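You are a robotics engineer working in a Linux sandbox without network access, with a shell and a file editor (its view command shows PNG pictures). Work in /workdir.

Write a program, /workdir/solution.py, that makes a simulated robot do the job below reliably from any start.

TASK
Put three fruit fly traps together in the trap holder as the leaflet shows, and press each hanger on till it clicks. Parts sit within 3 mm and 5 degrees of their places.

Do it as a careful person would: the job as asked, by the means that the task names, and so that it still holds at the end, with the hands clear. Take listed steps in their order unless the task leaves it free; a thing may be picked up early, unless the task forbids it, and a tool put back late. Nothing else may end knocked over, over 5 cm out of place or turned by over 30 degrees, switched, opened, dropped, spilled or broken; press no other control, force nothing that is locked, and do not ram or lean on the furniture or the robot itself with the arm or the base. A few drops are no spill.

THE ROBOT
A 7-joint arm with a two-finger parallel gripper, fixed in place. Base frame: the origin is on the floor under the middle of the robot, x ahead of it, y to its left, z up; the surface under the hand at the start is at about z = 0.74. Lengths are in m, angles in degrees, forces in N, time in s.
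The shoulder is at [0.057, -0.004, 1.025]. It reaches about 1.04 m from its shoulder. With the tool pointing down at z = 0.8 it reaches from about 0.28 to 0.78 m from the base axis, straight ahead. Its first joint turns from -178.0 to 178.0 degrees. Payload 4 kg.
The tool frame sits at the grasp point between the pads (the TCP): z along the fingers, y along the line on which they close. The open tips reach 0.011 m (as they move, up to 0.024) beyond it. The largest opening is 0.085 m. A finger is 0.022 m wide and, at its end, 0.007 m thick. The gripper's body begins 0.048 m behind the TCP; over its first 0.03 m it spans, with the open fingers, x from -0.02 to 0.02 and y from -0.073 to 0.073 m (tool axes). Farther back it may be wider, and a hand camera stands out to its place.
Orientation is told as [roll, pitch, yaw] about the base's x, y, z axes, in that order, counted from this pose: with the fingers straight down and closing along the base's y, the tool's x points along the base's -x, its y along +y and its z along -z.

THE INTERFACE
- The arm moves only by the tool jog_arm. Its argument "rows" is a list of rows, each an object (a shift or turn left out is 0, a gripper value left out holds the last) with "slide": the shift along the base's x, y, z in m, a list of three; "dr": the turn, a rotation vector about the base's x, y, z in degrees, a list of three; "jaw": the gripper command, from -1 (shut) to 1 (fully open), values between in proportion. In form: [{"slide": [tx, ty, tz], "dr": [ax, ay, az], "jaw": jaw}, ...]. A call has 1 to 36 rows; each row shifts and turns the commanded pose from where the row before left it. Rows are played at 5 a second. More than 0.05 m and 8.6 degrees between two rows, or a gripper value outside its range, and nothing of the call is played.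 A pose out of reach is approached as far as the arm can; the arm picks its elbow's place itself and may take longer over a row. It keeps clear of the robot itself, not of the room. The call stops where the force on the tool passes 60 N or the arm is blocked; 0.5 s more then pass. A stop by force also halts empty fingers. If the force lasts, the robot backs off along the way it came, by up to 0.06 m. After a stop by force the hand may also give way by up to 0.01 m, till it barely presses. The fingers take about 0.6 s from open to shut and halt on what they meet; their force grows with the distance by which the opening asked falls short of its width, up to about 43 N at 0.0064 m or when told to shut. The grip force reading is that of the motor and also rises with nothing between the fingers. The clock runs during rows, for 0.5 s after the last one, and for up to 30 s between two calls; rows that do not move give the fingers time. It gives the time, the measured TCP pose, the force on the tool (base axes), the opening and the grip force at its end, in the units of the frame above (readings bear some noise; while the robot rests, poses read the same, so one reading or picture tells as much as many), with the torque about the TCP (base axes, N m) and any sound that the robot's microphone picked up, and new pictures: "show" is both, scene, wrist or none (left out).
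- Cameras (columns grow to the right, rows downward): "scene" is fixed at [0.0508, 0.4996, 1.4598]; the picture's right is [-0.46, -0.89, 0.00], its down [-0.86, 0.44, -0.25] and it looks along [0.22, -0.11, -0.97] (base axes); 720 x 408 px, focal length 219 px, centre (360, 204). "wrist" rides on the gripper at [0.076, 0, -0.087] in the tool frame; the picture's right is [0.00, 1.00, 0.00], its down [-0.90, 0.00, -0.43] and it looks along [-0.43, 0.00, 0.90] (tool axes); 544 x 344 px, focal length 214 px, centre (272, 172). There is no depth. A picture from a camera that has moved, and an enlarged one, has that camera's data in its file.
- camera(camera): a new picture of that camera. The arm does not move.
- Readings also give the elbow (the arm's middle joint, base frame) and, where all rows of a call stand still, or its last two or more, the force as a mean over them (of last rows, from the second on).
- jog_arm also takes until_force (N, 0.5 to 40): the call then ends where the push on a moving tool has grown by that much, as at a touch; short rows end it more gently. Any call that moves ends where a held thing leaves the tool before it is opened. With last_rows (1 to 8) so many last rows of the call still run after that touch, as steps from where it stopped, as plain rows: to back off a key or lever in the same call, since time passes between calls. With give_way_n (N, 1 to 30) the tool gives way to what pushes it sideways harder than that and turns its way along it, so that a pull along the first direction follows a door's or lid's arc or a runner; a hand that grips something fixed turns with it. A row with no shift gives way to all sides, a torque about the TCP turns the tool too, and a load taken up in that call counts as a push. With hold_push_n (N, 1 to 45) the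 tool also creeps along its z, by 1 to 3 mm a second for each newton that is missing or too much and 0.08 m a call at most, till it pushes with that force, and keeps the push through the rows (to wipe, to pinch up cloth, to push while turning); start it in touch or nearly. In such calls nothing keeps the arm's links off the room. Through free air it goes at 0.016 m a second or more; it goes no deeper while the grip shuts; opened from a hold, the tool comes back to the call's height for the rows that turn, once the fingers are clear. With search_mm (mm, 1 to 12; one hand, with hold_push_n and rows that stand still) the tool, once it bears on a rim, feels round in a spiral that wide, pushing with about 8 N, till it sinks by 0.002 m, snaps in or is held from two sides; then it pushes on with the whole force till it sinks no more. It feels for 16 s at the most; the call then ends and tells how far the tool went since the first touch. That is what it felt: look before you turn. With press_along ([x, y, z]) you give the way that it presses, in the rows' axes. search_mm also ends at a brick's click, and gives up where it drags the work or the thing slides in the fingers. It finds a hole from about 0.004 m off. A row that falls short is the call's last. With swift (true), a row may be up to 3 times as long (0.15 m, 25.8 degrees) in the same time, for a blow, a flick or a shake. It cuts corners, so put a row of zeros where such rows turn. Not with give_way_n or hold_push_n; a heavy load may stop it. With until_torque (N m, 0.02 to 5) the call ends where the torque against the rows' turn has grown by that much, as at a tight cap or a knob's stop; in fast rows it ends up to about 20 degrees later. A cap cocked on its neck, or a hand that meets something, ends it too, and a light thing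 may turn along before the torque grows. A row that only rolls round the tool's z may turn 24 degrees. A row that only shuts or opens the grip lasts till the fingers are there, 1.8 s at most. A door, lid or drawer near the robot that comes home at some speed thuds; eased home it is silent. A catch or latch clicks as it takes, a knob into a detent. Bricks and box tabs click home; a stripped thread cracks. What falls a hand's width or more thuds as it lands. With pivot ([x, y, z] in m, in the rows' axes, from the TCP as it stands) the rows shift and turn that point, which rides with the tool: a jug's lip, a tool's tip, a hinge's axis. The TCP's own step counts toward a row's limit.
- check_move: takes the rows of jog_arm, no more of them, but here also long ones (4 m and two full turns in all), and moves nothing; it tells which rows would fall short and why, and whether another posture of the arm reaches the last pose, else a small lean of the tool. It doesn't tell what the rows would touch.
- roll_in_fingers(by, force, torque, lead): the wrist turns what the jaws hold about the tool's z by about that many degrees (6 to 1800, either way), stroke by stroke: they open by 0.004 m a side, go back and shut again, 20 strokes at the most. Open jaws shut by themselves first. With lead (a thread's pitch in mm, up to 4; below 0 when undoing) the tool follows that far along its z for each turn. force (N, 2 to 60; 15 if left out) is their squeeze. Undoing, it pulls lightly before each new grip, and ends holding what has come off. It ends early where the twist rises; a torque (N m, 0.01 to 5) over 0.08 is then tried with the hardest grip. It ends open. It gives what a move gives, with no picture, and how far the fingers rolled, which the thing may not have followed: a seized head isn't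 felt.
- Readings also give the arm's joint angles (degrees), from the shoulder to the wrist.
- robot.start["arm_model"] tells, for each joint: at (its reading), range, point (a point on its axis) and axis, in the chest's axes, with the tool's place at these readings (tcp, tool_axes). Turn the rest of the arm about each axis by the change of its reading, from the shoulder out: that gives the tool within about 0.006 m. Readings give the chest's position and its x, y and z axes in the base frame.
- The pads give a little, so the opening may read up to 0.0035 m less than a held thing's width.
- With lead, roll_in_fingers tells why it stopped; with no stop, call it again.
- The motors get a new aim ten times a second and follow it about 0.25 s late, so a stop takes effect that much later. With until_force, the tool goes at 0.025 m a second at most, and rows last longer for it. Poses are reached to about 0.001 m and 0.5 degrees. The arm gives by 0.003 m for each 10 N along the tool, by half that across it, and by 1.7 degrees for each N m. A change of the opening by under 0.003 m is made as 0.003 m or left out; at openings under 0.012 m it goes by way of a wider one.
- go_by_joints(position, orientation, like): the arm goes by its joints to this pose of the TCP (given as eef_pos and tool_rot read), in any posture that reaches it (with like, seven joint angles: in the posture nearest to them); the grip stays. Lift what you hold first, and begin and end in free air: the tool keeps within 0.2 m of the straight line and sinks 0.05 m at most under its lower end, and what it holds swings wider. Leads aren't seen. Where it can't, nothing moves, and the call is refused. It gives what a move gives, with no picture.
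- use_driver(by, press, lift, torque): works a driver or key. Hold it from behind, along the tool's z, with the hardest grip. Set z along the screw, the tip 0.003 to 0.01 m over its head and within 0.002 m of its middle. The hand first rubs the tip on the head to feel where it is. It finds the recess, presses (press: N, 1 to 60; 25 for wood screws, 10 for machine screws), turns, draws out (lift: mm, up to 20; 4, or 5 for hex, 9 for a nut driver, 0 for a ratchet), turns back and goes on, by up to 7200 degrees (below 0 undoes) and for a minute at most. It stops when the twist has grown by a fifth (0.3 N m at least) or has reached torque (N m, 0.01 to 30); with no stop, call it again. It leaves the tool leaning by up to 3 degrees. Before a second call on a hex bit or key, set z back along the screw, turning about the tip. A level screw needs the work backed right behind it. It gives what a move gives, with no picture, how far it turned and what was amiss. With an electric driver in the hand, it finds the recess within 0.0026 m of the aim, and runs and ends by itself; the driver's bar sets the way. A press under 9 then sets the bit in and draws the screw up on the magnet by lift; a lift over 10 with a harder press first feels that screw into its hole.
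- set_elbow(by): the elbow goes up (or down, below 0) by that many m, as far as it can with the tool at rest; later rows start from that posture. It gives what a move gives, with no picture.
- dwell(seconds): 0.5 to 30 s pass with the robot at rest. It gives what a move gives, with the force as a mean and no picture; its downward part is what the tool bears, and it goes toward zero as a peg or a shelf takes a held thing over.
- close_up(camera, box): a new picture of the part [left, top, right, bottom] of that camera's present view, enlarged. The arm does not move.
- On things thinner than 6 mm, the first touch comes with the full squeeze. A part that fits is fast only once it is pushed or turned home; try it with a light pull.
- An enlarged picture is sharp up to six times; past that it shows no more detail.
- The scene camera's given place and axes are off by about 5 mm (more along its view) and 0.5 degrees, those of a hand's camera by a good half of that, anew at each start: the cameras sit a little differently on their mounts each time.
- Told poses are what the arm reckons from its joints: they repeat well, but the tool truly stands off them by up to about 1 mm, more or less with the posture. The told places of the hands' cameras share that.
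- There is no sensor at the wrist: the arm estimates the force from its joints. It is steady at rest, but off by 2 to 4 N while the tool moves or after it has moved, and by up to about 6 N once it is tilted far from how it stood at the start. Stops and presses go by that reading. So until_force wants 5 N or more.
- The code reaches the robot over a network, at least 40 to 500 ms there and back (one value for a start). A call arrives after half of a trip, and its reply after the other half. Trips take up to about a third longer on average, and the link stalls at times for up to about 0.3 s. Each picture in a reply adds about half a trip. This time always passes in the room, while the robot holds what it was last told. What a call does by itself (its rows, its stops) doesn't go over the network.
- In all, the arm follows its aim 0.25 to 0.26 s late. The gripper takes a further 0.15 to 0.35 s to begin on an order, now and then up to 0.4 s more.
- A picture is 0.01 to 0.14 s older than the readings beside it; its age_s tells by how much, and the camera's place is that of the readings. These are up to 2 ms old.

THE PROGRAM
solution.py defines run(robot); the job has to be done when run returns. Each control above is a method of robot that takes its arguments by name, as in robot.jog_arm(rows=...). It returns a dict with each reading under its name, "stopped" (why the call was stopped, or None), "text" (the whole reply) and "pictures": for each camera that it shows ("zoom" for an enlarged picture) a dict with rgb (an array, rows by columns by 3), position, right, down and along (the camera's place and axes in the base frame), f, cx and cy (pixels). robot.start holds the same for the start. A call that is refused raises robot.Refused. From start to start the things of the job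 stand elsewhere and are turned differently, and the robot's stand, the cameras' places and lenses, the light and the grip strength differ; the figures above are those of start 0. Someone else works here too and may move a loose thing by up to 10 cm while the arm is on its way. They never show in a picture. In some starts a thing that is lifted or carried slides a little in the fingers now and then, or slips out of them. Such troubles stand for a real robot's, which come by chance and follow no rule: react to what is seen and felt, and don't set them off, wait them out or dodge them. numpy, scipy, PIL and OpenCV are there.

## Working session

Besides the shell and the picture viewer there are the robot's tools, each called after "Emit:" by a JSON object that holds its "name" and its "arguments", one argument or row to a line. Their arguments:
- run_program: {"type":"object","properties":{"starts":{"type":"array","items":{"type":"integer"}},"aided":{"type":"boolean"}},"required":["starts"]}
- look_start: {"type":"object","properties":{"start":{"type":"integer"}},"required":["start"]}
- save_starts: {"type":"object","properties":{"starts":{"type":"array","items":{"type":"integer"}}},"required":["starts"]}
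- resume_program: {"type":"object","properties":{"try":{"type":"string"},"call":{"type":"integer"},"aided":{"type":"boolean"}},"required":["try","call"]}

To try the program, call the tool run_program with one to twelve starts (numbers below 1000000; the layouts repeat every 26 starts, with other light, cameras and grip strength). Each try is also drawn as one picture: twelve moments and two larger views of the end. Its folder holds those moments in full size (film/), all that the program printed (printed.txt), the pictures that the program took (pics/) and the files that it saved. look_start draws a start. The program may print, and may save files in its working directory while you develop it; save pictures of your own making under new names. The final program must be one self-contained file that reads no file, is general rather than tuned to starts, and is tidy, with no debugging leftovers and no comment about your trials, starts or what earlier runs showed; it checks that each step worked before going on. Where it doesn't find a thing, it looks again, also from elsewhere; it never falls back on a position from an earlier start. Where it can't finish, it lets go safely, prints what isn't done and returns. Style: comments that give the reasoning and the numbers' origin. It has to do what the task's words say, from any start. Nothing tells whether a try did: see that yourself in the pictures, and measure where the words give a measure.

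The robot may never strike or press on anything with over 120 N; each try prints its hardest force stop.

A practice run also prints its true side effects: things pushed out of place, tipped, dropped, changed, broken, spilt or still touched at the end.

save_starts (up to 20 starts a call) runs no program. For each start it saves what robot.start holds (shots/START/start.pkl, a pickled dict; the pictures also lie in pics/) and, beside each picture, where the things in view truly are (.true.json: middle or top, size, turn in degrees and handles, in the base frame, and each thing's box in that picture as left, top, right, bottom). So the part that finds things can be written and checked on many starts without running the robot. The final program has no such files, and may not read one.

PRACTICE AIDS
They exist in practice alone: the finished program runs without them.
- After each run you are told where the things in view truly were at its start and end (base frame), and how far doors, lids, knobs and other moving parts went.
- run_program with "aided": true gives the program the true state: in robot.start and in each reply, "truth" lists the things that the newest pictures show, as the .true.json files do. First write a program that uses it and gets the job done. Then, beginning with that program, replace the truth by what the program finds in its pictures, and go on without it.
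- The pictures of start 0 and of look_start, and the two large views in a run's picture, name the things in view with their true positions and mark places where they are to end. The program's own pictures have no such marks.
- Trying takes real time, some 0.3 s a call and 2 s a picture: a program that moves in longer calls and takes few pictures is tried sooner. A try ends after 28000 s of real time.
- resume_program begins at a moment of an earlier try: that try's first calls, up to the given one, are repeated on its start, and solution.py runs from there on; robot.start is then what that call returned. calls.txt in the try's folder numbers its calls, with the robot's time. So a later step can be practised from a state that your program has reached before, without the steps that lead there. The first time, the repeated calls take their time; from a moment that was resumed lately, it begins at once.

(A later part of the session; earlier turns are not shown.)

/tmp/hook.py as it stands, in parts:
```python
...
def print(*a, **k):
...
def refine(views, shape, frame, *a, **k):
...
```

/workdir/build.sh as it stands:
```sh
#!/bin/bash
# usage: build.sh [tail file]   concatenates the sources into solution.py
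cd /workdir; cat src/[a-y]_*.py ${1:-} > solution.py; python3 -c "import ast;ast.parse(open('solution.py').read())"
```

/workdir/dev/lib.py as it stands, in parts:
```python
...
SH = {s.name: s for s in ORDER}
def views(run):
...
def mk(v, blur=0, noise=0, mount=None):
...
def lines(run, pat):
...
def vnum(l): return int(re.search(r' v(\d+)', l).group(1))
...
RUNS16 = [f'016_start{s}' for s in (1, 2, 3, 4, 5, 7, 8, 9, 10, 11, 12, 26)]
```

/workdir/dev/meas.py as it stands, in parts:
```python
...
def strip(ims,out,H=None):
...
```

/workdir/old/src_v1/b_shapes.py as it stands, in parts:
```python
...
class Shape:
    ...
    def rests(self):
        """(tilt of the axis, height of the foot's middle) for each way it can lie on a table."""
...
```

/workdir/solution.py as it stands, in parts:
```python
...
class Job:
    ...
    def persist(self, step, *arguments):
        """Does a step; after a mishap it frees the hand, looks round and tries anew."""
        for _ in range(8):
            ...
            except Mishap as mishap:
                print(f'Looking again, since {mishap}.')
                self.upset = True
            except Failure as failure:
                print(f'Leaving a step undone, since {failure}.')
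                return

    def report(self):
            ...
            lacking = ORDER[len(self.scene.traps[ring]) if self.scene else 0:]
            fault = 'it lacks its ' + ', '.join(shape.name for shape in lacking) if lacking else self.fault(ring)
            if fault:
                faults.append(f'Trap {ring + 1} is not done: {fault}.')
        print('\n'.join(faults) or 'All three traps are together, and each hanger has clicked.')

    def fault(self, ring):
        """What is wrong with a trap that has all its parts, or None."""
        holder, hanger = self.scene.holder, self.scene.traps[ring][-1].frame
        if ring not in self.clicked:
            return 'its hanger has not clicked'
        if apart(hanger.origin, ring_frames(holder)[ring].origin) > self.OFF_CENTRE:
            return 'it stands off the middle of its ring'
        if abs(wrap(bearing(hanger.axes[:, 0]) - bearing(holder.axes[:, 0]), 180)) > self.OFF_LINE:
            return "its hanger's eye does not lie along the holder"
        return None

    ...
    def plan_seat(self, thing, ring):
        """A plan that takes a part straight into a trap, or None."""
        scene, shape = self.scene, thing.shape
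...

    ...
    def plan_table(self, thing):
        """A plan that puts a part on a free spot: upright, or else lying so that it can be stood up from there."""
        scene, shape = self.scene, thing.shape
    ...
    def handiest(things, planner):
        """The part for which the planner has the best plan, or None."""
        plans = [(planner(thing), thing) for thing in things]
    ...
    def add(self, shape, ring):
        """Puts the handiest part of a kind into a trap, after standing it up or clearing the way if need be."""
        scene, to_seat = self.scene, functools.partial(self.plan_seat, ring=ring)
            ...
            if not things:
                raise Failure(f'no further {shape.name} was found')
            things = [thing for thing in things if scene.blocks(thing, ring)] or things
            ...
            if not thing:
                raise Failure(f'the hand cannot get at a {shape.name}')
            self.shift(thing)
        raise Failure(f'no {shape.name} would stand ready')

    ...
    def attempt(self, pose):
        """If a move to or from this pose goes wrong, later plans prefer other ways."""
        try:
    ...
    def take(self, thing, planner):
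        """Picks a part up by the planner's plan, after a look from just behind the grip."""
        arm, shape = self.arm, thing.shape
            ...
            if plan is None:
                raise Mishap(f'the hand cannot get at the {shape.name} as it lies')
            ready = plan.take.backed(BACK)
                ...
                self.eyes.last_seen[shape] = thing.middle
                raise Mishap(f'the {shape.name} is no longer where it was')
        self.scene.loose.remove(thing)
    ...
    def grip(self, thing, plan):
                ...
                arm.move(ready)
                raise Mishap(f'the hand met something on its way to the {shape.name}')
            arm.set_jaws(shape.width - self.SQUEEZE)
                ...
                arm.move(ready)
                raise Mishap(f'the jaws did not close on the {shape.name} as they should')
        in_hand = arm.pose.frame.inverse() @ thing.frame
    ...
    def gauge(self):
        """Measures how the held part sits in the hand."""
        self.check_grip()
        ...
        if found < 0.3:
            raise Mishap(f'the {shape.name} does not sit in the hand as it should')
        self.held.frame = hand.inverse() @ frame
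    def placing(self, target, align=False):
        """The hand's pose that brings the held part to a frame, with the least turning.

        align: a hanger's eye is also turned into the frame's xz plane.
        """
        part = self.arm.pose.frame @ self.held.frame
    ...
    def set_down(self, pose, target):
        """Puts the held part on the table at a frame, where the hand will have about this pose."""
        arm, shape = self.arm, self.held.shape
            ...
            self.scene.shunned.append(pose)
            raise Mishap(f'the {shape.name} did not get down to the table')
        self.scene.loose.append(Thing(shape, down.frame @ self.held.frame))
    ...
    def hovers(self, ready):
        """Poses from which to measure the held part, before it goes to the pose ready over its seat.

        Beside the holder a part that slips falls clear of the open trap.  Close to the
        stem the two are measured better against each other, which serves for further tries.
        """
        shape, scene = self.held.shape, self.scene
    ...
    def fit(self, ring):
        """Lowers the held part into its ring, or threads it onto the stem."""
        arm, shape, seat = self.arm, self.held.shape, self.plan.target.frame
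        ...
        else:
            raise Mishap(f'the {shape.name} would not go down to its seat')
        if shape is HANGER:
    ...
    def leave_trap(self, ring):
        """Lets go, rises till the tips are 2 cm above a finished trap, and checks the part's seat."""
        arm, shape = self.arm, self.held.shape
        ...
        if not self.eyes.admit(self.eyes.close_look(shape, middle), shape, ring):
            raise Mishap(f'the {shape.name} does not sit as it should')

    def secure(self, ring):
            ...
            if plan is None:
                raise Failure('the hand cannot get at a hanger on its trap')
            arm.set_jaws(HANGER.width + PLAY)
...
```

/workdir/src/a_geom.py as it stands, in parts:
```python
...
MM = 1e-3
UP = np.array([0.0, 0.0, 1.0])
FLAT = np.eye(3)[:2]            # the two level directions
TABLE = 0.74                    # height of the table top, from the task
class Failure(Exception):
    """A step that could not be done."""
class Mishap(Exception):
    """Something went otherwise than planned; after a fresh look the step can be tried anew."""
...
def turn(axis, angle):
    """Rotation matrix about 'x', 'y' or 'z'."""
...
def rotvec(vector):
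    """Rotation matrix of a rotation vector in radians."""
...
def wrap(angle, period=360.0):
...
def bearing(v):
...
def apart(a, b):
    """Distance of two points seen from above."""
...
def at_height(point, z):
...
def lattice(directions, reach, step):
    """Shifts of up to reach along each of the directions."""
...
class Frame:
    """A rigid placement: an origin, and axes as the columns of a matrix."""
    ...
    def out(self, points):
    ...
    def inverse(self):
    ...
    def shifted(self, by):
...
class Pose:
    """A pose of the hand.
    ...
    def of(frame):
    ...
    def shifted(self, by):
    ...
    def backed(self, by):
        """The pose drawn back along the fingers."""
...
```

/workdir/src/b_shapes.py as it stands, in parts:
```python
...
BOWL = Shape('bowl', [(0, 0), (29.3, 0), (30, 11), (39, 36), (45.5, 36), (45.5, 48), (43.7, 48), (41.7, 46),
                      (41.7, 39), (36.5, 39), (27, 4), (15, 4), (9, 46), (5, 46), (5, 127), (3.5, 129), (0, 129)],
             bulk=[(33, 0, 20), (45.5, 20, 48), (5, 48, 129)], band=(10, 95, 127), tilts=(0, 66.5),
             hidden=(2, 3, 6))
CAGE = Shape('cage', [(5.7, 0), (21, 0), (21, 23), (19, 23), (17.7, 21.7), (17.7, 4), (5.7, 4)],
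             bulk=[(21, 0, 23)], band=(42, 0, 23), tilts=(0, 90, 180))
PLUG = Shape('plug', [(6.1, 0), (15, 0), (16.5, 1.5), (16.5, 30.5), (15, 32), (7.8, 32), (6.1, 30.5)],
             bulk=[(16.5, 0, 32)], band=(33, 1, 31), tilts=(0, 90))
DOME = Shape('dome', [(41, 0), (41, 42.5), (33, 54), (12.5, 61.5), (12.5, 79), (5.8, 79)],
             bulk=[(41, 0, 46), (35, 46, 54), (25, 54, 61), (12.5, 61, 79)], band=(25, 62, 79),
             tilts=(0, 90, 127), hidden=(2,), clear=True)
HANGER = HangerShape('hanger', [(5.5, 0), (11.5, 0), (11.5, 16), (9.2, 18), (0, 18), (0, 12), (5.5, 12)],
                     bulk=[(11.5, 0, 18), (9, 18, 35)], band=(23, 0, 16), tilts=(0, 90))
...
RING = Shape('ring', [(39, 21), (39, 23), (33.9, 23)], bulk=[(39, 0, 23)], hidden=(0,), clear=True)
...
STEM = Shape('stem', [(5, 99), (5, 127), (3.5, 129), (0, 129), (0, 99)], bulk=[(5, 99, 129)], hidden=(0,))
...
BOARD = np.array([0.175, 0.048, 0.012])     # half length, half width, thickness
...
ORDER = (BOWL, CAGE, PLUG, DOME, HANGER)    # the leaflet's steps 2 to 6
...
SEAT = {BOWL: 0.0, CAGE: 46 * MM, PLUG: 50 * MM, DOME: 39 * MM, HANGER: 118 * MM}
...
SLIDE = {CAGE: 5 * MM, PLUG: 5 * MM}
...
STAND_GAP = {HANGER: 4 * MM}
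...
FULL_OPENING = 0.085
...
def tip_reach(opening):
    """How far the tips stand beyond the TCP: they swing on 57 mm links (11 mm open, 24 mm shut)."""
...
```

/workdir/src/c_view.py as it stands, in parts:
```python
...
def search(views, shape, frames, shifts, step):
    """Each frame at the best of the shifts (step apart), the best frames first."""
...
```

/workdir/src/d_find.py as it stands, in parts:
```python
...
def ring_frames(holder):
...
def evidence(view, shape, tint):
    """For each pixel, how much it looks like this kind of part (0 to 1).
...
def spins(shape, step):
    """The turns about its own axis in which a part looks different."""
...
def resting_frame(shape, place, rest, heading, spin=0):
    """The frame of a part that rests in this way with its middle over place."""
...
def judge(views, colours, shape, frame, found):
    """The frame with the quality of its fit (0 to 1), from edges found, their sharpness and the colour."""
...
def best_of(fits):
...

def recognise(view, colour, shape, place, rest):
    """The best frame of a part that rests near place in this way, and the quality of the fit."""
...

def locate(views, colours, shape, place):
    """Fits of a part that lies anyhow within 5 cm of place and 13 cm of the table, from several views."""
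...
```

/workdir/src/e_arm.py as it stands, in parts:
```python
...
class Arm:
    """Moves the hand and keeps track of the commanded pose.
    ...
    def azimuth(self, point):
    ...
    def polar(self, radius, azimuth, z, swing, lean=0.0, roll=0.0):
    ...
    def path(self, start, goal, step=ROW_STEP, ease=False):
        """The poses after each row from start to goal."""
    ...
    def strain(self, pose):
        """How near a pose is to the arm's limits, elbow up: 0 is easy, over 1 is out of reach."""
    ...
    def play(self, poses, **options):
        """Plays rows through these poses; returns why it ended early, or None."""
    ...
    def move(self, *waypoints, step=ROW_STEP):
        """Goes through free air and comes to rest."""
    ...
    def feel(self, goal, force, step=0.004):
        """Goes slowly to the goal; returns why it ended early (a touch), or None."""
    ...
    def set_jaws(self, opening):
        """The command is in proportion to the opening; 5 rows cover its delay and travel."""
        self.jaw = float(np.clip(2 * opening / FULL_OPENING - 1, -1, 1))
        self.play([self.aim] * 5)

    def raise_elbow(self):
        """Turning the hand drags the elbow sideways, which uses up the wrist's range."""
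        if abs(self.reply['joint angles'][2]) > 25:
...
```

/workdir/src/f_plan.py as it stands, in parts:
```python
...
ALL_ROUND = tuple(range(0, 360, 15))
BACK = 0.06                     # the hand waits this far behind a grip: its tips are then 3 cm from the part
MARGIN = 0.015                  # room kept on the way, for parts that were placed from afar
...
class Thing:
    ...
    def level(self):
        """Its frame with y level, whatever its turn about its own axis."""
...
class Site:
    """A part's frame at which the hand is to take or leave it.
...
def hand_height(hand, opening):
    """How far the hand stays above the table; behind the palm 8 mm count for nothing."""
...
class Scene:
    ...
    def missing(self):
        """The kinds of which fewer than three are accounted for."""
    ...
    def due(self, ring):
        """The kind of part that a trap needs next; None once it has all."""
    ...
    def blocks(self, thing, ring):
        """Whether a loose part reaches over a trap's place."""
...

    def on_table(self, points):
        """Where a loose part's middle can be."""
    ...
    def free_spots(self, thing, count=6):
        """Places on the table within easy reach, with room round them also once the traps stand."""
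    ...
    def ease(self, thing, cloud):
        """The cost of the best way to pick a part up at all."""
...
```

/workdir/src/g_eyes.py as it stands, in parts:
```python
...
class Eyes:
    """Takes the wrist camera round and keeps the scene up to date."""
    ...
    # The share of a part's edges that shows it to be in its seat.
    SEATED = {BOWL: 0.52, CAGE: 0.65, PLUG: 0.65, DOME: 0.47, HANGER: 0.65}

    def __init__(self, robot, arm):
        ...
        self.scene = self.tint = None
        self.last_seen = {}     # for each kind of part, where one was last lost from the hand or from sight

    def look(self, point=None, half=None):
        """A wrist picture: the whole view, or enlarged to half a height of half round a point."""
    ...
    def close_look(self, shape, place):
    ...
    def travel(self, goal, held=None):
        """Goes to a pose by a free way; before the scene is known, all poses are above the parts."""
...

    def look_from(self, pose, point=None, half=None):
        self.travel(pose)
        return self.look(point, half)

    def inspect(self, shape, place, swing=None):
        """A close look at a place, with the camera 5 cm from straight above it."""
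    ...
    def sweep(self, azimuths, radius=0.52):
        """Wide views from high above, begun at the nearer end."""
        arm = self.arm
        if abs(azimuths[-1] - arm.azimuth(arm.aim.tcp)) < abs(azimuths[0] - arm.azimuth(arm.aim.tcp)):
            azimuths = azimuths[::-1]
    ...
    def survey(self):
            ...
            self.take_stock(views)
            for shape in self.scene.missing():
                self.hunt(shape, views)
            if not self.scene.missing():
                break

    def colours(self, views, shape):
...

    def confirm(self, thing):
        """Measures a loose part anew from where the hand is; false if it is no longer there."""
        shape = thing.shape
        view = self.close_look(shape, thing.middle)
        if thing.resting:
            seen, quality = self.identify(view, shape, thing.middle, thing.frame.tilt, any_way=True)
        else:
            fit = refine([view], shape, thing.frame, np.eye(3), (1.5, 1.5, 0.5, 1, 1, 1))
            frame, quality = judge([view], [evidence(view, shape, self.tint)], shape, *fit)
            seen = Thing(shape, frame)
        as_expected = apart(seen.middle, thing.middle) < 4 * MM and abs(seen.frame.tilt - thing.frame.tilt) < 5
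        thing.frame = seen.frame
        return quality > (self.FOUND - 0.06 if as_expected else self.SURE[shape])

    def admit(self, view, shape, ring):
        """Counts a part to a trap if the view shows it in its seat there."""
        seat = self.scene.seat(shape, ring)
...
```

```bash
cd /workdir && cat > src/h_job.py <<'EOF'


# ---------------------------------------------------------------- the job

class Job:
    TOUCH = 7.0                 # N; the force reading wanders by up to 4 N while the arm moves
    PRESS = 35.0                # N; push fits take up to 30 N
    AWKWARD = 1.2               # the cost of a pick-up with about 5 mm of room round the fingers
    # The task allows 3 mm and 5 degrees, and the camera measures to about 1 mm and 1.5 degrees.
    OFF_CENTRE, OFF_LINE = 2 * MM, 3.0

    def __init__(self, robot):
        self.arm = Arm(robot)
        self.eyes = Eyes(robot, self.arm)
        self.held = None                # a Thing whose frame is in the hand's axes
        self.plan = None                # the plan by which it was taken
        self.upset = False              # a mishap has happened since the last look round
        self.clicked = [False] * 3      # for each ring, whether its hanger has clicked

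    @property
    def scene(self):
        return self.eyes.scene

    def do(self):
        self.persist(self.eyes.explore)
        for shape in ORDER if self.scene else ():
            self.persist(self.make_room, shape)
            for ring in range(3):
                self.persist(self.build, shape, ring)
        with contextlib.suppress(Mishap):
            self.free_hand()
            self.eyes.travel(self.arm.polar(0.45, self.arm.azimuth(self.arm.aim.tcp), Eyes.HIGH, 0))
        self.report()

    def persist(self, step, *arguments):
        """Does a step; after a mishap it frees the hand, looks round and tries anew."""
        for _ in range(8):
            try:
                if self.upset and self.scene:
                    self.free_hand()
                    self.eyes.survey()
                self.upset = False
                return step(*arguments)
            except Mishap as mishap:
                print(f'Looking again, since {mishap}.')
                self.upset = True
            except Failure as failure:
                print(f'Leaving a step undone, since {failure}.')
                return

    def build(self, shape, ring):
        """One step of the leaflet on one trap.  The last step ends with mending what is still wrong."""
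        self.add(shape, ring)
        for _ in range(4):
            if self.scene.due(ring) or not self.fault(ring):
                break
            if self.clicked[ring]:
                self.straighten(ring)
            else:
                self.press_from_above(ring)

    def fault(self, ring):
        """What is wrong with a trap that has all its parts, or None."""
        holder, hanger = self.scene.holder, self.scene.traps[ring][-1].frame
        if not self.clicked[ring]:
            return 'its hanger has not clicked'
        if apart(hanger.origin, ring_frames(holder)[ring].origin) > self.OFF_CENTRE:
            return 'it stands off the middle of its ring'
        if abs(wrap(bearing(hanger.axes[:, 0]) - bearing(holder.axes[:, 0]), 180)) > self.OFF_LINE:
            return "its hanger's eye does not lie along the holder"
        return None

    def report(self):
        faults = []
        for ring in range(3):
            lacking = ORDER[len(self.scene.traps[ring]) if self.scene else 0:]
            fault = 'it lacks its ' + ', '.join(shape.name for shape in lacking) if lacking else self.fault(ring)
            if fault:
                faults.append(f'Trap {ring + 1} is not done: {fault}.')
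        print('\n'.join(faults) or 'All three traps are together, and each hanger has clicked.')

    # -------- choosing

    def plan_seat(self, thing, ring):
        """A plan that takes a part straight into a trap, or None."""
        scene, shape = self.scene, thing.shape
        if not thing.upright:
            return None
        if shape is HANGER:     # the hand keeps its angle to the eye, which is best measured edge on
            choices = [((spin, spin + 180),) * 2 for spin in (0, 45, 135, 90)]
        else:                   # the camera faces the stem, or looks along the holder, as the part comes up to it
            side = 0 if shape is BOWL else scene.side(thing.middle)
            choices = [(ALL_ROUND, tuple(spin for spin in ALL_ROUND if side * level(spin)[1] < 0.01))]
        trap = tuple(scene.traps[ring])
        seat, cloud = scene.seat(shape, ring).shifted(SLIDE.get(shape, 0) * UP), scene.cloud((thing,) + trap)
        plans = (scene.plan(shape, Site(thing.frame, taking), [Site(seat, leaving, trap)], cloud)
                 for taking, leaving in choices)
        return next(filter(None, plans), None)

    def plan_stand(self, thing, spots, cloud):
        targets = [Site(Frame(spot + STAND_GAP.get(thing.shape, 0) * UP, np.eye(3))) for spot in spots]
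        return self.scene.plan(thing.shape, Site(thing.level), targets, cloud)

    def plan_table(self, thing):
        """A plan that puts a part on a free spot: upright, or else lying so that it can be stood up from there."""
        scene, shape = self.scene, thing.shape
        spots, cloud = scene.free_spots(thing), scene.cloud([thing])
        plan = self.plan_stand(thing, spots, cloud)
        if plan or thing.upright:
            return plan
        later, anyhow = scene.future(thing), []
        for spot in spots:
            lying = [Site(resting_frame(shape, spot, shape.rests[1], heading)) for heading in range(0, 360, 45)]
            chances = {site: self.plan_stand(Thing(shape, site.frame), [spot], later) for site in lying}
            handy = sorted(filter(chances.get, lying), key=lambda site: chances[site].cost)[:3]
            if plan := scene.plan(shape, Site(thing.level), handy, cloud):
                return plan
            anyhow += lying
        return scene.plan(shape, Site(thing.level), anyhow, cloud)

    @staticmethod
    def handiest(things, planner):
        """The part for which the planner has the best plan, or None."""
        plans = [(planner(thing), thing) for thing in things]
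        plans = [(round(plan.target.frame.tilt), plan.cost, k) for k, (plan, _) in enumerate(plans) if plan]
        return things[min(plans)[2]] if plans else None

    def in_the_way(self, things):
        """The loose part near these that is the easiest to move off, or None."""
        neighbours = [other for other in self.scene.loose
                      if other not in things and any(apart(other.middle, thing.middle) < 0.13 for thing in things)]
        return self.handiest(neighbours, self.plan_table)

    def make_room(self, next_shape):
        """Moves the parts of later steps that the hand could hardly get at once the traps have grown."""
        scene = self.scene
        for thing in [thing for thing in scene.loose if ORDER.index(thing.shape) > ORDER.index(next_shape)]:
            later = scene.ease(thing, scene.future(thing, alone=True))
            if later > self.AWKWARD and later > scene.ease(thing, scene.future(thing, next_shape, alone=True)) + 0.2:
                if not self.plan_table(thing) and (neighbour := self.in_the_way([thing])):
                    self.shift(neighbour)
                if self.plan_table(thing):
                    self.shift(thing)

    def add(self, shape, ring):
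        """Puts the handiest part of a kind into a trap, after standing it up or clearing the way if need be."""
        scene, to_seat = self.scene, functools.partial(self.plan_seat, ring=ring)
        for _ in range(8):
            if scene.due(ring) is not shape:
                return
            things = [thing for thing in scene.loose if thing.shape is shape]
            if not things:
                raise (Mishap if shape in self.eyes.sought() else Failure)(f'no further {shape.name} was found')
            things = [thing for thing in things if scene.blocks(thing, ring)] or things
            if thing := self.handiest(things, to_seat):
                self.take(thing, to_seat)
                return self.fit(ring)
            thing = self.handiest(things, self.plan_table) or self.in_the_way(things)
            if not thing:
                raise Failure(f'the hand cannot get at a {shape.name}')
            self.shift(thing)
        raise Failure(f'no {shape.name} would stand ready')

    # -------- handling

    def shift(self, thing):
        self.take(thing, self.plan_table)
        self.set_down(self.plan.leave, self.plan.target.frame)

    @contextlib.contextmanager
    def attempt(self, pose):
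        """If a move to or from this pose goes wrong, later plans prefer other ways."""
        try:
            yield
        except Mishap:
            self.scene.shunned.append(pose)
            raise

    def take(self, thing, planner):
        """Picks a part up by the planner's plan, after a look from just behind the grip."""
        arm, shape = self.arm, thing.shape
        for looks in range(4):
            plan = planner(thing)
            if plan is None:
                raise Mishap(f'the hand cannot get at the {shape.name} as it lies')
            arm.set_jaws(plan.hold.opening)
            ready = plan.take.backed(BACK)
            if looks and np.linalg.norm(ready.tcp - arm.aim.tcp) < 0.012 and \
                    abs(wrap(ready.heading - arm.aim.heading)) < 20:
                break
            with self.attempt(plan.take):
                self.eyes.travel(ready)
            if not self.eyes.confirm(thing):
                self.scene.loose.remove(thing)
                self.eyes.last_seen[shape] = thing.middle
                raise Mishap(f'the {shape.name} is no longer where it was')
        self.scene.loose.remove(thing)
        self.grip(thing, plan)
        arm.move(plan.take.shifted(0.025 * UP), step=0.01)

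    def grip(self, thing, plan):
        """Shuts the jaws on a part with their full force, from just behind the grip."""
        arm, shape, ready = self.arm, thing.shape, plan.take.backed(BACK)
        self.eyes.last_seen[shape] = thing.middle
        with self.attempt(plan.take):
            arm.move(ready)
            if arm.feel(plan.take, self.TOUCH):
                arm.move(ready)
                raise Mishap(f'the hand met something on its way to the {shape.name}')
            arm.set_jaws(0)
            if not self.spans(plan.hold):
                arm.set_jaws(plan.hold.opening)
                arm.move(ready)
                raise Mishap(f'the jaws did not close on the {shape.name} as they should')
        in_hand = arm.pose.frame.inverse() @ thing.frame
        # The closing jaws have centred the part between them.
        off_centre = in_hand.out(plan.hold.height * UP)[1]
        self.held, self.plan = Thing(shape, in_hand.shifted([0, -off_centre, 0])), plan

    def spans(self, hold):
        """Whether the jaws stand at the width of a hold; the pads give by up to 3.5 mm."""
        return -4 * MM < self.arm.opening - hold.width < 2 * MM

    def holding(self):
        return self.held is not None and self.spans(self.plan.hold)

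    def check_grip(self):
        if not self.holding():
            raise Mishap(f'the {self.held.shape.name} slipped in the fingers')

    def gauge(self):
        """Measures how the held part sits in the hand."""
        self.check_grip()
        shape = self.held.shape
        view = self.eyes.close_look(shape, self.arm.pose.frame.out(self.held.middle))
        hand = view.tool
        expected = hand @ self.held.frame
        # Between flat pads it can slide along them and turn about the line on which they close.
        turned = [expected.turned(rotvec(angle * hand.axes[:, 1]), hand.origin)
                  for angle in np.radians(np.arange(-30, 31, 5))]
        slid = search([view], shape, turned, lattice(hand.axes.T[::2], 0.015, 1.5 * MM), 1.5 * MM)[0]
        freedom = 2, 0.5, 2, 0.7, 2, 6 if shape is HANGER else 0
        stayed, moved = (refine([view], shape, frame, hand.axes, freedom) for frame in (expected, slid))
        frame, found = moved if moved[1] > stayed[1] + 0.08 else stayed
        if found < 0.3:
            raise Mishap(f'the {shape.name} does not sit in the hand as it should')
        self.held.frame = hand.inverse() @ frame

    def placing(self, target, align=False):
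        """The hand's pose that brings the held part to a frame, with the least turning.

        align: a hanger's eye is also turned into the frame's xz plane.
        """
        part = self.arm.pose.frame @ self.held.frame
        axes = Rotation.align_vectors(target.axis, part.axis)[0].as_matrix() @ part.axes
        if align:
            axes = turn('z', wrap(bearing(target.axes[:, 0]) - bearing(axes[:, 0]), 180)) @ axes
        return Pose.of(Frame(target.origin, axes) @ self.held.frame.inverse())

    def let_go(self):
        if self.held:
            self.held = None
            self.arm.set_jaws(self.plan.hold.opening)

    def set_down(self, pose, target):
        """Puts the held part on the table at a frame, where the hand will have about this pose."""
        arm, shape = self.arm, self.held.shape
        self.eyes.travel(pose.shifted(0.04 * UP), self.held)
        self.gauge()
        down = self.placing(target)
        down = down.shifted(max(0.0, MM - hand_height(down.frame, arm.opening)) * UP)
        arm.move(down.shifted(0.015 * UP))
        if arm.feel(down, self.TOUCH, 0.003) and arm.pose.tcp[2] > down.tcp[2] + 4 * MM:
            self.scene.shunned.append(pose)
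            raise Mishap(f'the {shape.name} did not get down to the table')
        placed = Thing(shape, down.frame @ self.held.frame)
        if placed.upright:
            placed.frame = Frame(at_height(placed.frame.origin, TABLE), placed.frame.axes)
        self.scene.loose.append(placed)
        self.let_go()
        arm.move(arm.aim.backed(BACK), step=0.02)

    def free_hand(self):
        """Puts a part that is still in the jaws back where it came from, or else down where the hand is."""
        arm, plan = self.arm, self.plan
        if self.holding():
            with contextlib.suppress(Mishap):
                self.set_down(plan.take, plan.source.frame)
        if self.held and arm.opening > 2 * MM:
            # It is not known how it sits, as when a hanger has slid till the jaws caught its eye.
            dangling = Thing(self.held.shape, self.held.frame.shifted([0, 0, 0.02]))
            with contextlib.suppress(Mishap):
                self.eyes.travel(plan.take.shifted(0.05 * UP), dangling)
            arm.feel(arm.aim.shifted(min(0.0, plan.take.tcp[2] - arm.aim.tcp[2]) * UP), self.TOUCH, 0.003)
        if self.held:
            self.eyes.last_seen[self.held.shape] = arm.pose.frame.out(self.held.middle)
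            if arm.opening > 2 * MM:
                self.let_go()
            self.held = None
            arm.move(arm.aim.shifted(0.03 * UP), step=0.02)

    # -------- building

    def hovers(self, ready):
        """Poses from which to measure the held part, before it goes to the pose ready over its seat.

        Beside the holder a part that slips falls clear of the open trap.  Close to the
        stem the two are measured better against each other, which serves for further tries.
        """
        shape, scene = self.held.shape, self.scene
        if shape is BOWL:
            return [ready] * 3
        outward = scene.side(self.plan.source.frame.origin) * scene.holder.axes[:, 1]
        beside = ready.shifted((BOARD[1] + shape.radius + MARGIN + 2 * MM) * outward)
        close = ready.shifted(-(shape.radius + 8 * MM) * level(ready.heading))
        return [beside] * int(self.arm.strain(beside) < 0.9) + [close] * 3

    def fit(self, ring):
        """Lowers the held part into its ring, or threads it onto the stem."""
        arm, shape, seat = self.arm, self.held.shape, self.plan.target.frame
        entry = (TABLE + RING.height if shape is BOWL else TABLE + BOARD[2] + BOWL.height) - seat.origin[2]
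        clear = (entry + MARGIN + 2 * MM) * UP
        hovers = self.hovers(self.plan.leave.shifted(clear))
        for number, hover in enumerate(hovers, 1):
            self.eyes.travel(hover, self.held)
            self.gauge()
            if shape is not BOWL:
                bowl = self.scene.traps[ring][0].frame
                view = self.eyes.look(bowl.out((BOWL.height - 0.01) * UP), 0.03)
                stem, found = refine([view], STEM, bowl, np.eye(3), (1.5, 1.5, 0.3, 0, 0, 0))
                if found < 0.45 and number < len(hovers):
                    continue
                seat = Frame(at_height(stem.origin, seat.origin[2]), seat.axes)
            down = self.placing(seat, align=shape is HANGER)
            arm.move(down.shifted(clear), down.shifted((entry + 4 * MM) * UP))
            self.check_grip()
            # An unclicked hanger stands 2 mm above its seat.
            if self.lower(down.shifted(3 * MM * UP) if shape is HANGER else down, down.shifted(clear)):
                break
        else:
            raise Mishap(f'the {shape.name} would not go down to its seat')
        if shape is HANGER and self.holding():
            self.press()
        self.leave_trap(shape, ring)

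    def lower(self, down, back):
        """Feels the way down to a pose, the first 12 mm at half speed; if held up, it goes back and returns false.

        A part that slips here is left to find its seat: the jaws may have shut on the stem, and must not lift that.
        """
        arm = self.arm
        entered = down.shifted(max(0.0, arm.aim.tcp[2] - down.tcp[2] - 0.012) * UP)
        stopped = arm.feel(entered, self.TOUCH, 0.002) or arm.feel(down, self.TOUCH)
        if not stopped or arm.pose.tcp[2] < down.tcp[2] + 3 * MM or not self.holding():
            return True
        with contextlib.suppress(Mishap):
            arm.move(back)
        return not self.holding()

    def press(self):
        """Pushes down on a hanger till it clicks, by 8 mm at most.  The arm is springy: a step adds about 3 N."""
        arm, start = self.arm, self.arm.pose.tcp[2]
        for _ in range(20):
            if arm.catch or arm.push > self.PRESS or arm.pose.tcp[2] < start - 8 * MM:
                break
            if arm.play([arm.aim.shifted(-2 * MM * UP)] * 2):
                break
        arm.play(arm.path(arm.aim, arm.pose, 0.005) + [arm.pose] * 2)     # takes the push off before the jaws open

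    def leave_trap(self, shape, ring):
        """Lets go, rises till the tips are 2 cm above a finished trap, and checks the part's seat."""
        arm, scene = self.arm, self.scene
        del scene.traps[ring][ORDER.index(shape):]
        self.eyes.last_seen[shape] = middle = scene.seat(shape, ring).out(shape.middle)
        self.let_go()
        if arm.catch is not None:
            self.clicked[ring], arm.catch = arm.catch, None
        top = TABLE + BOARD[2] + SEAT[HANGER] + HANGER.height
        arm.move(arm.aim.shifted((top + 0.02 + tip_reach(arm.opening) - arm.aim.tcp[2]) * UP), step=0.02)
        if not self.eyes.admit(self.eyes.close_look(shape, middle), shape, ring):
            raise Mishap(f'the {shape.name} does not sit as it should')

    def press_from_above(self, ring):
        """Presses a hanger on by the top of its eye with the shut fingertips, which cannot slide on it."""
        arm, hanger = self.arm, self.scene.traps[ring][-1].frame
        top = hanger.out((HANGER.height + 2 * MM) * UP)
        heading = arm.azimuth(top) + wrap(bearing(hanger.axes[:, 0]) - arm.azimuth(top), 180)
        upright = Pose(top, heading).backed(tip_reach(0)).frame
        for lean in (0, 10, 20):        # far out the fingers have to point away from the robot
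            touch = Pose.of(upright.turned(rotvec(math.radians(lean) * level(arm.azimuth(top) - 90)), top))
            if arm.strain(touch.shifted(0.03 * UP)) < 0.9:
                break
        arm.set_jaws(0)
        self.eyes.travel(touch.shifted(0.025 * UP))
        arm.feel(touch, self.TOUCH, 0.003)
        self.press()
        self.leave_trap(HANGER, ring)

    def straighten(self, ring):
        """Centres and turns a trap by its clicked hanger, on which it hangs when that is lifted by 1 mm."""
        arm, scene, trap = self.arm, self.scene, self.scene.traps[ring]
        site = Site(trap[-1].frame, (0, 180), tuple(trap[:-1]))
        plan = scene.plan(HANGER, site, [site], scene.cloud(trap))
        if plan is None:
            raise Failure('the hand cannot get at a hanger on its trap')
        arm.set_jaws(plan.hold.opening)
        self.eyes.travel(plan.take.backed(BACK))
        self.grip(trap[-1], plan)
        with contextlib.suppress(Mishap):       # come what may, the trap is let go of in its ring
            self.gauge()
            foot = at_height(ring_frames(scene.holder)[ring].origin, arm.pose.frame.out(self.held.frame.origin)[2])
            down = self.placing(Frame(foot, scene.holder.axes), align=True)
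            arm.move(arm.aim.shifted(MM * UP), down.shifted(MM * UP), down)
        self.leave_trap(HANGER, ring)


def run(robot):
    Job(robot).do()
EOF
python3 - <<'EOF'
import re
p='/workdir/src/e_arm.py'; s=open(p).read()
s=s.replace('''        self.jaw = float(np.clip(2 * opening / FULL_OPENING - 1, -1, 1))
        self.play([self.aim] * 5)
''','''        jaw = float(np.clip(2 * opening / FULL_OPENING - 1, -1, 1))
        if jaw != self.jaw:
            self.jaw = jaw
            self.play([self.aim] * 5)
''')
open(p,'w').write(s)
p='/workdir/src/f_plan.py'; s=open(p).read()
s=s.replace('''    def on_table(self, points):''','''    def future(self, thing, step=None, alone=False):
        """Points on all else as it will stand when the step of a kind begins, by default this part's own.

        alone: without the other loose parts, which can still be moved then.
        """
        built = ORDER[:ORDER.index(step or thing.shape)]
        return self.cloud([other for other in self.loose if alone or other is thing or other.shape in built], built)

    def on_table(self, points):''')
open(p,'w').write(s)
EOF
```

```text
(no output)
```

```bash
cd /workdir && python3 - <<'EOF'
def sub(p, a, b):
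    s=open(p).read(); assert s.count(a)==1, (p, a, s.count(a)); open(p,'w').write(s.replace(a,b))
F='src/f_plan.py'; H='src/h_job.py'; G='src/g_eyes.py'
sub(F, '''    def future(self, thing, step=None, alone=False):
        """Points on all else as it will stand when the step of a kind begins, by default this part's own.

        alone: without the other loose parts, which can still be moved then.
        """
        built = ORDER[:ORDER.index(step or thing.shape)]
        return self.cloud([other for other in self.loose if alone or other is thing or other.shape in built], built)
''', '''    def future(self, thing, gone=()):
        """Points on everything else as it will stand during this part's own step, less the parts that are gone."""
        step = ORDER.index(thing.shape)
        used = [other for other in self.loose if other.shape in ORDER[:step]]
        return self.cloud([thing, *used, *gone], ORDER[:step + 1])
''')
sub(H, '''            later = scene.ease(thing, scene.future(thing, alone=True))
            if later > self.AWKWARD and later > scene.ease(thing, scene.future(thing, next_shape, alone=True)) + 0.2:
''', '''            # Its loose neighbours do not count, since those can still be moved then.
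            later = scene.ease(thing, scene.future(thing, scene.loose))
            if later > self.AWKWARD and later > scene.ease(thing, scene.cloud(scene.loose)) + 0.2:
''')
sub(G, "SEATED = {BOWL: 0.52, CAGE: 0.65, PLUG: 0.65, DOME: 0.47, HANGER: 0.65}", "SEATED = {BOWL: 0.38, CAGE: 0.65, PLUG: 0.65, DOME: 0.47, HANGER: 0.7}")
sub(G, '''was last lost from the hand or from sight
''', '''was last lost from the hand or from sight
        self.in_vain = collections.Counter()    # for each kind, the searches that ended with one still missing
''')
sub(G, '''    def look_from(self, pose, point=None, half=None):
        self.travel(pose)
        return''', '''    def look_from(self, pose, point=None, half=None):
        """A picture from a pose, or from as near to it as the arm got."""
        with contextlib.suppress(Mishap):
            self.travel(pose)
        return''')
sub(G, '''        self.travel(pose)
        return self.close_look(shape, place)

    def circle''', '''        with contextlib.suppress(Mishap):
            self.travel(pose)
        return self.close_look(shape, place)

    def circle''')
sub(G, '''        """Wide views from high above, begun at the nearer end."""
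        arm = self.arm
''', '''        """Wide views from high above, begun at the nearer end."""
        arm, azimuths = self.arm, np.clip(azimuths, -97, 97)    # farther round stands the robot's own mast
''')
sub(G, '''            for shape in self.scene.missing():
                self.hunt(shape, views)
            if not self.scene.missing():
                break
''', '''            for shape in self.sought():
                self.hunt(shape, views)
            if not self.sought():
                break
        self.in_vain.update(self.sought())

    def sought(self):
        """The missing kinds that have not been given up after two searches."""
        return [shape for shape in self.scene.missing() if self.in_vain[shape] < 2]
''')
EOF
./build.sh && python3 -c "import solution" && grep -n "confirm\|identify" runs/016_start2/log.txt | sed -n 1,30p | cut -c1-170; grep -n "v3[01]" runs/016_start11/log.txt | cut -c1-200
```

```text
1:[61]   v12 identify hanger q0.74 at[  0.4 -23.3] err[-0.1 -0.1  0.5] tilt 90.0/90 yaw -119.6/-29.0
2:[91]   v13 identify hanger q0.80 at[10.  8.] err[-0.7  0.   0.4] tilt 90.1/90 yaw 32.7/126.0
6:[152]   v15 identify bowl q0.78 at[-24.3 -23.7] err[0.4 0.  0.5] tilt 0.0/0
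13:[202]   v22 identify bowl q0.76 at[-26.9 -24.6] err[ 0.6  0.4 -0.2] tilt 66.5/66
14:[209]   v23 identify dome q0.48 at[ 30.5 -14.1] err[-0.1  0.6  0.4] tilt 0.0/0
16:[219]   v24 identify bowl q0.79 at[-41.   8.] err[ 0.  -0.2  0.2] tilt 0.0/0
21:[252]   v27 identify bowl q0.80 at[-27.5  16.5] err[-0.2 -0.5  0.2] tilt 0.0/0
26:[294]   v30 identify bowl q0.64 at[-26.9 -24.7] err[0.1 3.8 0.3] tilt 67.0/66
27:[298]   v31 identify bowl q0.66 at[-26.8 -24.6] err[1.7 3.8 0.2] tilt 66.4/66
32:[350]   v38 identify bowl q0.77 at[-25.  -22.5] err[ 0.5 -1.  -0.1] tilt 66.6/66
34:[360]   v39 identify bowl q0.68 at[-25.  -22.6] err[-0.2 -0.9 -0.4] tilt 67.6/66
38:[389]   v41 identify bowl q0.73 at[-26. -20.] err[ 0.5 -0.8 -0.4] tilt 0.0/0
43:[455]   v44 identify cage q0.82 at[  3.7 -13.8] err[-0.3  0.1  0.6] tilt 0.0/0
49:[495]   v48 identify cage q0.83 at[ 15.  -10.8] err[-0.8 -0.   0.7] tilt 0.0/0
55:[546]   v52 identify cage q0.85 at[-6.   8.7] err[-0.4 -0.3  0.6] tilt 0.0/0
61:[620]   v56 identify plug q0.88 at[ 23.  -24.5] err[-1.   0.4 -0. ] tilt 0.0/0
67:[658]   v60 identify plug q0.88 at[ 15.3 -19.3] err[-0.1  0.2 -0. ] tilt 0.0/0
73:[694]   v64 identify plug q0.90 at[-22.1   1.9] err[ 0.4  0.1 -0. ] tilt 0.0/0
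79:[757]   v68 identify dome q0.57 at[ 30.4 -14.1] err[-0.1  0.7  0.2] tilt 0.0/0
85:[794]   v72 identify dome q0.60 at[29.   5.8] err[-0.9 -0.2  0.3] tilt 0.0/0
91:[833]   v76 identify dome q0.43 at[45.3  6.7] err[-0.3 -0.2  0.4] tilt 0.0/0
97:[905]   v80 identify hanger q0.80 at[  0.4 -23.3] err[0.1 0.3 0.5] tilt 90.0/90 yaw -119.6/-29.0
105:[958]   v87 identify hanger q0.04 at[60.2 24.7] err[ 449.5 -124.5    0.5] tilt 90.0/90 yaw -179.4/14.0
106:[963]   v88 identify hanger q0.33 at[-17.7   2.2] err[ 75.8 178.3  -0.5] tilt 90.1/90 yaw 42.8/45.0
107:[967]   v89 identify hanger q0.40 at[10.5  5. ] err[-43.1  87.2   0.5] tilt 90.0/90 yaw -135.8/14.0
108:[971]   v90 identify hanger q0.10 at[26.9 31.7] err[261.3 157.9   0.5] tilt 90.0/90 yaw -60.2/14.0
109:[976]   v91 identify hanger q0.43 at[-11.1 -15.2] err[-1.5 10.2  5.5] tilt 0.0/90 yaw 148.5/45.0
117:[1241]   v117 identify hanger q0.30 at[-16.8   1.4] err[ 77.3 167.9  -0.5] tilt 90.0/90 yaw -104.5/45.0
118:[1248]   v118 identify hanger q0.00 at[59.9 27.4] err[ 466.6 -104.8    6.5] tilt 0.0/90 yaw 0.0/14.0
119:[1250]   v119 identify hanger q0.12 at[60.3 25.3] err[ 453.9 -120.5    0.5] tilt 90.0/90 yaw -179.7/14.0
26:[219]   v30 gauge bowl found [0.72, 0.75] moved[-0.9 -0.1 -0.1] 0.2deg err[ 0.6 -0.2  0.7] tilt 66.6/66
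27:[235]   v31 identify bowl q0.61 at[-41.4 -16.7] err[-3.4 -4.6  1.1] tilt 66.8/67
```

```bash
cd /workdir && python3 mont.py m1.png 3 1 runs/016_start2/o030.jpg runs/016_start2/o031.jpg runs/016_start11/o031.jpg runs/016_start2/o038.jpg runs/016_start2/o039.jpg runs/016_start2/o022.jpg; sed -n 24,37p runs/016_start2/log.txt | cut -c1-220; sed -n 20,36p runs/016_start11/log.txt | cut -c1-220
```

```text
[273]   v28 gauge bowl found [0.78, 0.78] moved[-0.3  0.  -0.1] 0.2deg err[-0.4 -0.6 -0.6] tilt 0.3/0
[282]   v29 admit bowl found 0.68 moved[-0.2 -0.2 -0.2] err[-0.2 -0.7 -0.7] tilt 0.0/0
[294]   v30 identify bowl q0.64 at[-26.9 -24.7] err[0.1 3.8 0.3] tilt 67.0/66
[298]   v31 identify bowl q0.66 at[-26.8 -24.6] err[1.7 3.8 0.2] tilt 66.4/66
[298] #98 grip bowl at[-26.8 -24.6   3.9] tilt66 c0.59 p20 h104.5 i0 take(sw77 l-46 r-0) leave(sw53 l20) to[-26. -20.   0.] tilt0
[311] PRINT Looking again, since the jaws did not close on the bowl as they should.
[311] #103 free_hand holding False o23.9
[311] #103 survey
[350]   v38 identify bowl q0.77 at[-25.  -22.5] err[ 0.5 -1.  -0.1] tilt 66.6/66
[350] #118 surveyed; missing []
[360]   v39 identify bowl q0.68 at[-25.  -22.6] err[-0.2 -0.9 -0.4] tilt 67.6/66
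[360] #121 grip bowl at[-25.  -22.6   3.9] tilt68 c0.62 p20 h104.5 i0 take(sw90 l-48 r-0) leave(sw53 l20) to[-26. -20.   0.] tilt0
[371]   route z0.91 r0.47>0.47>0.50>0.50 z0.91 cpu0.2
[377]   v40 gauge bowl found [0.67, 0.7] moved[ 0.4 -0.2  0.6] 0.9deg err[-0.6 -0.6  0.1] tilt 0.8/1
[169]   route z0.95 r0.75>0.54>0.54>0.60 z0.91 cpu0.3
[175]   v27 gauge bowl found [0.59, 0.59] moved[-0.3  0.2 -0.3] 0.3deg err[-0.5  0.3  0.4] tilt 0.2/0
[184]   v28 admit bowl found 0.60 moved[ 0.1 -0.1  0.3] err[-0.6 -0.3 -0.2] tilt 0.0/0
[198]   v29 identify bowl q0.76 at[-47.2 -15.7] err[-0.7 -0.3  0.1] tilt 66.4/66
[198] #83 grip bowl at[-47.2 -15.7   3.9] tilt66 c0.55 p90 h105.5 i4 take(sw-2 l24 r-0) leave(sw123 l24) to[-42.  -13.3   2.7] tilt66
[211]   route z0.85 r0.74>0.74>0.59>0.59 z0.87 cpu0.0
[219]   v30 gauge bowl found [0.72, 0.75] moved[-0.9 -0.1 -0.1] 0.2deg err[ 0.6 -0.2  0.7] tilt 66.6/66
[235]   v31 identify bowl q0.61 at[-41.4 -16.7] err[-3.4 -4.6  1.1] tilt 66.8/67
[235] #97 grip bowl at[-41.4 -16.7   3.9] tilt67 c0.75 p20 h104.5 i0 take(sw126 l-47 r-0) leave(sw51 l20) to[-28. -20.   0.] tilt0
[246]   route z0.91 r0.57>0.57>0.51>0.51 z0.91 cpu0.2
[253]   v32 gauge bowl found [0.57, 0.61] moved[ 0.   0.3 -2.3] 0.9deg err[-1.6  1.1  7.7] tilt 1.1/0
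[255]   #106 n5 stop=stopped in row 5: the force on the tool changed by as much a at[-27.7 -20.   13.5] F[-0.9  0.1 -2.4] o9.6 
[256] PRINT Looking again, since the bowl did not get down to the table.
[256] #106 free_hand holding True o9.6
[256]   route z0.90 r0.51>0.51>0.57>0.57 z0.86 cpu0.1
[262]   v33 gauge bowl found [0.42, 0.6] moved[-6.8 -0.7  7.3] 0.2deg err[ 1.   1.2 -0.1] tilt 68.3/68
[269] #112 survey
```

View /workdir/m1.png

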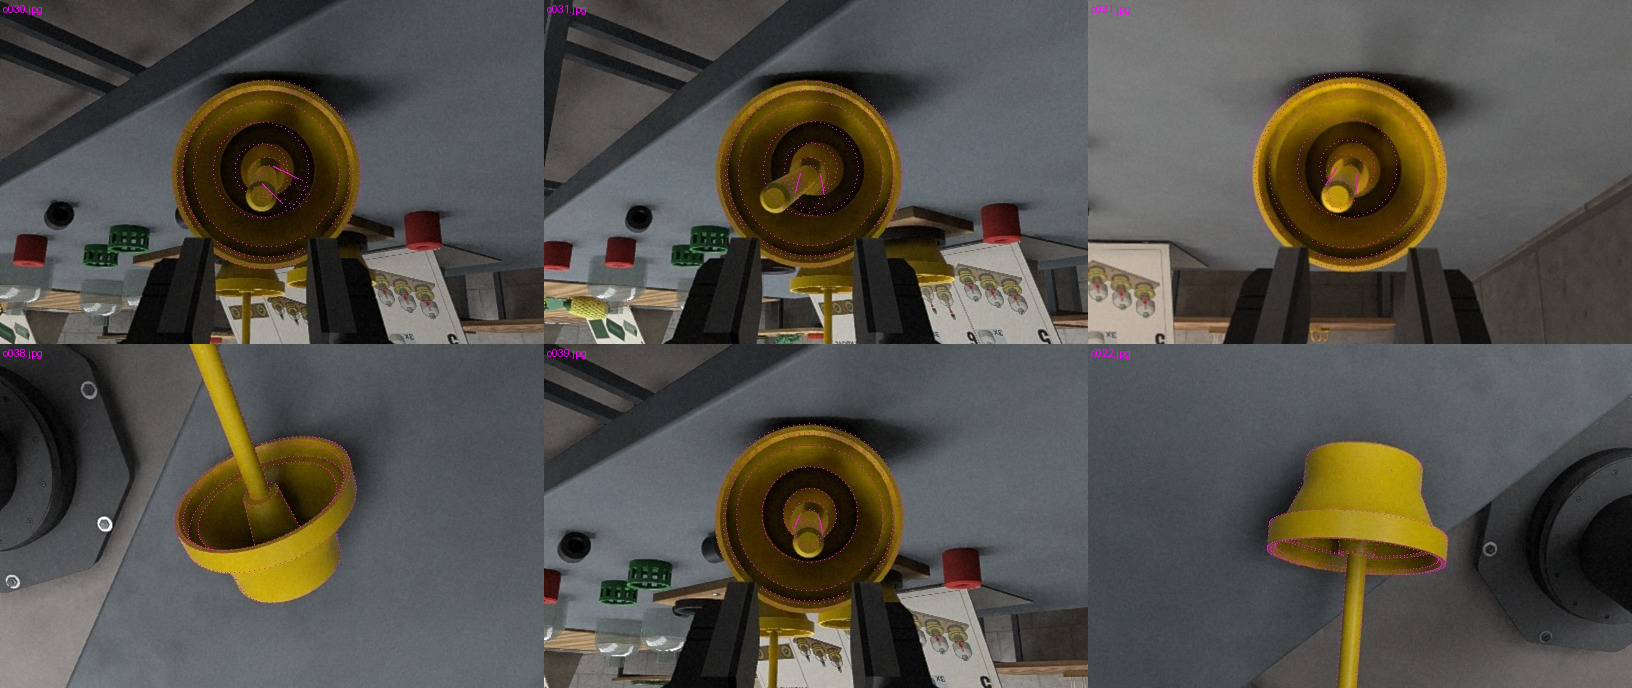

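```bash
cd /workdir && python3 - <<'EOF'
def sub(p, a, b):
    s=open(p).read(); assert s.count(a)==1, (p, a, s.count(a)); open(p,'w').write(s.replace(a,b))
D='src/d_find.py'; G='src/g_eyes.py'
s=open(D).read()
a=s.index('def recognise('); b=s.index('def locate(')
s=s[:a]+'''def settle(view, colour, shape, frame):
    """Fits a part that rests on the table from a frame close to its own; returns the frame and the quality."""
    spin = 25 if shape is HANGER else 0
    if abs(wrap(frame.tilt, 180)) < 5:
        basis, freedom = np.eye(3), (5, 5, 0.4, 0, 0, spin)
    else:
        ahead = level(bearing(frame.axis))
        basis = np.c_[ahead, np.cross(UP, ahead), UP]
        freedom = 5, 5, 0.4, spin, 0 if abs(frame.tilt - 90) < 5 else 1.5, 12
    return judge([view], [colour], shape, *refine([view], shape, frame, basis, freedom))


def recognise(view, colour, shape, place, rest):
    """The best frame of a part that rests near place in this way, and the quality of the fit."""
    step = max(1.5 * MM, shape.radius / 16)
    shifts = lattice(FLAT, max(0.01, 0.4 * shape.radius), step)
    if rest[0] % 180 == 0:
        frames = [resting_frame(shape, place, rest, 0, spin) for spin in spins(shape, 15)]
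        return settle(view, colour, shape, search([view], shape, frames, shifts, step)[0])
    fits = []
    # A lying part looks much alike end for end, so each quarter of the headings gets its own fit.
    for headings in np.arange(0, 360, 5 if shape is BOWL else 15).reshape(4, -1):
        frames = [resting_frame(shape, place, rest, heading, spin)
                  for heading in headings for spin in spins(shape, 45)]
        fits.append(settle(view, colour, shape, search([view], shape, frames, shifts, step)[0]))
    # Seen end on, its heading and distance show only in fine detail, so the best fit is searched round.
    frame = best_of(fits)[0]
    frames = [frame.turned(turn('z', angle), frame.out(shape.middle)) for angle in np.arange(-12, 12.1, 1.5)]
    fits.append(settle(view, colour, shape, search([view], shape, frames, lattice(FLAT, 3 * step, step / 3), MM)[0]))
    return best_of(fits)


'''+s[b:]
open(D,'w').write(s)
s=open(G).read()
a=s.index('    def confirm('); b=s.index('    def admit(')
s=s[:a]+'''    def confirm(self, thing):
        """Measures a loose part anew from where the hand is; false if it is no longer there."""
        shape = thing.shape
        view = self.close_look(shape, thing.middle)
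        colour = evidence(view, shape, self.tint)
        if thing.resting:
            seen, quality = self.identify(view, shape, thing.middle, thing.frame.tilt, any_way=True)
            frame, quality = best_of([(seen.frame, quality), settle(view, colour, shape, thing.frame)])
        else:
            fit = refine([view], shape, thing.frame, np.eye(3), (1.5, 1.5, 0.5, 1, 1, 1))
            frame, quality = judge([view], [colour], shape, *fit)
        as_expected = apart(frame.out(shape.middle), thing.middle) < 4 * MM and abs(frame.tilt - thing.frame.tilt) < 5
        thing.frame = frame
        return quality > (self.FOUND - 0.06 if as_expected else self.SURE[shape])

'''+s[b:]
open(G,'w').write(s)
EOF
./build.sh; cat > dev/u7.py <<'EOF'
from lib import *
import time
def terr(T, shape, f):
    T = [t for t in T if shape.name in t['name']]
    mid = f.out([0, 0, shape.height / 2]); t = min(T, key=lambda t: np.linalg.norm(mid - t['centre']))
    return (mid - t['centre']) * 1e3, t
for run in RUNS16:
    V, d = views(run)
    for l in lines(run, r'identify (bowl|cage|plug|dome) q0.[5-9].*tilt ([1-9]\d)'):
        n = vnum(l); shape = SH[re.search(r'identify (\w+)', l).group(1)]; view = mk(V[n]); H = Frame(*d['scene']['holder'])
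        at = np.array(re.search(r'at\[(.*?)\]', l).group(1).split(), float) / 100; place = H.out([*at, 0])
        col = evidence(view, shape, d['tint']); t0 = time.time()
        f, q = best_of([recognise(view, col, shape, place, r) for r in shape.rests])
        e, t = terr(V[n][3], shape, f)
        print(run, l.strip()[:110], '=> q%.2f' % q, e, 'tilt %.1f' % f.tilt, 'head %.1f' % bearing(f.axis), '%.1fs' % (time.time() - t0))
EOF
cd dev && python3 u7.py
```

```text
016_start2 [202]   v22 identify bowl q0.76 at[-26.9 -24.6] err[ 0.6  0.4 -0.2] tilt 66.5/66 => q0.76 [ 0.53  0.3  -0.15] tilt 66.4 head -178.1 2.2s
016_start2 [294]   v30 identify bowl q0.64 at[-26.9 -24.7] err[0.1 3.8 0.3] tilt 67.0/66 => q0.73 [0.97 0.05 0.44] tilt 66.3 head -177.4 2.3s
016_start2 [298]   v31 identify bowl q0.66 at[-26.8 -24.6] err[1.7 3.8 0.2] tilt 66.4/66 => q0.78 [0.74 0.   0.42] tilt 66.3 head -177.8 2.0s
016_start2 [350]   v38 identify bowl q0.77 at[-25.  -22.5] err[ 0.5 -1.  -0.1] tilt 66.6/66 => q0.79 [ 0.67 -0.87 -0.06] tilt 66.4 head -175.7 2.0s
016_start2 [360]   v39 identify bowl q0.68 at[-25.  -22.6] err[-0.2 -0.9 -0.4] tilt 67.6/66 => q0.75 [ 0.45 -0.63 -0.02] tilt 67.3 head -175.9 2.7s
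016_start11 [150]   v25 identify bowl q0.73 at[-47.2 -15.7] err[ 0.1  0.  -0.3] tilt 66.4/66 => q0.74 [ 0.31  0.23 -0.6 ] tilt 66.7 head 92.5 3.2s
016_start11 [198]   v29 identify bowl q0.76 at[-47.2 -15.7] err[-0.7 -0.3  0.1] tilt 66.4/66 => q0.81 [-0.26 -0.51  0.14] tilt 66.2 head 92.2 2.1s
016_start11 [235]   v31 identify bowl q0.61 at[-41.4 -16.7] err[-3.4 -4.6  1.1] tilt 66.8/67 => q0.79 [0.42 0.66 0.49] tilt 66.4 head -133.1 2.6s
016_start11 [315]   v40 identify bowl q0.76 at[-41.3 -16.9] err[-0.1 -0.   0.5] tilt 66.7/67 => q0.77 [0.03 0.09 0.25] tilt 66.7 head -135.2 2.9s
```

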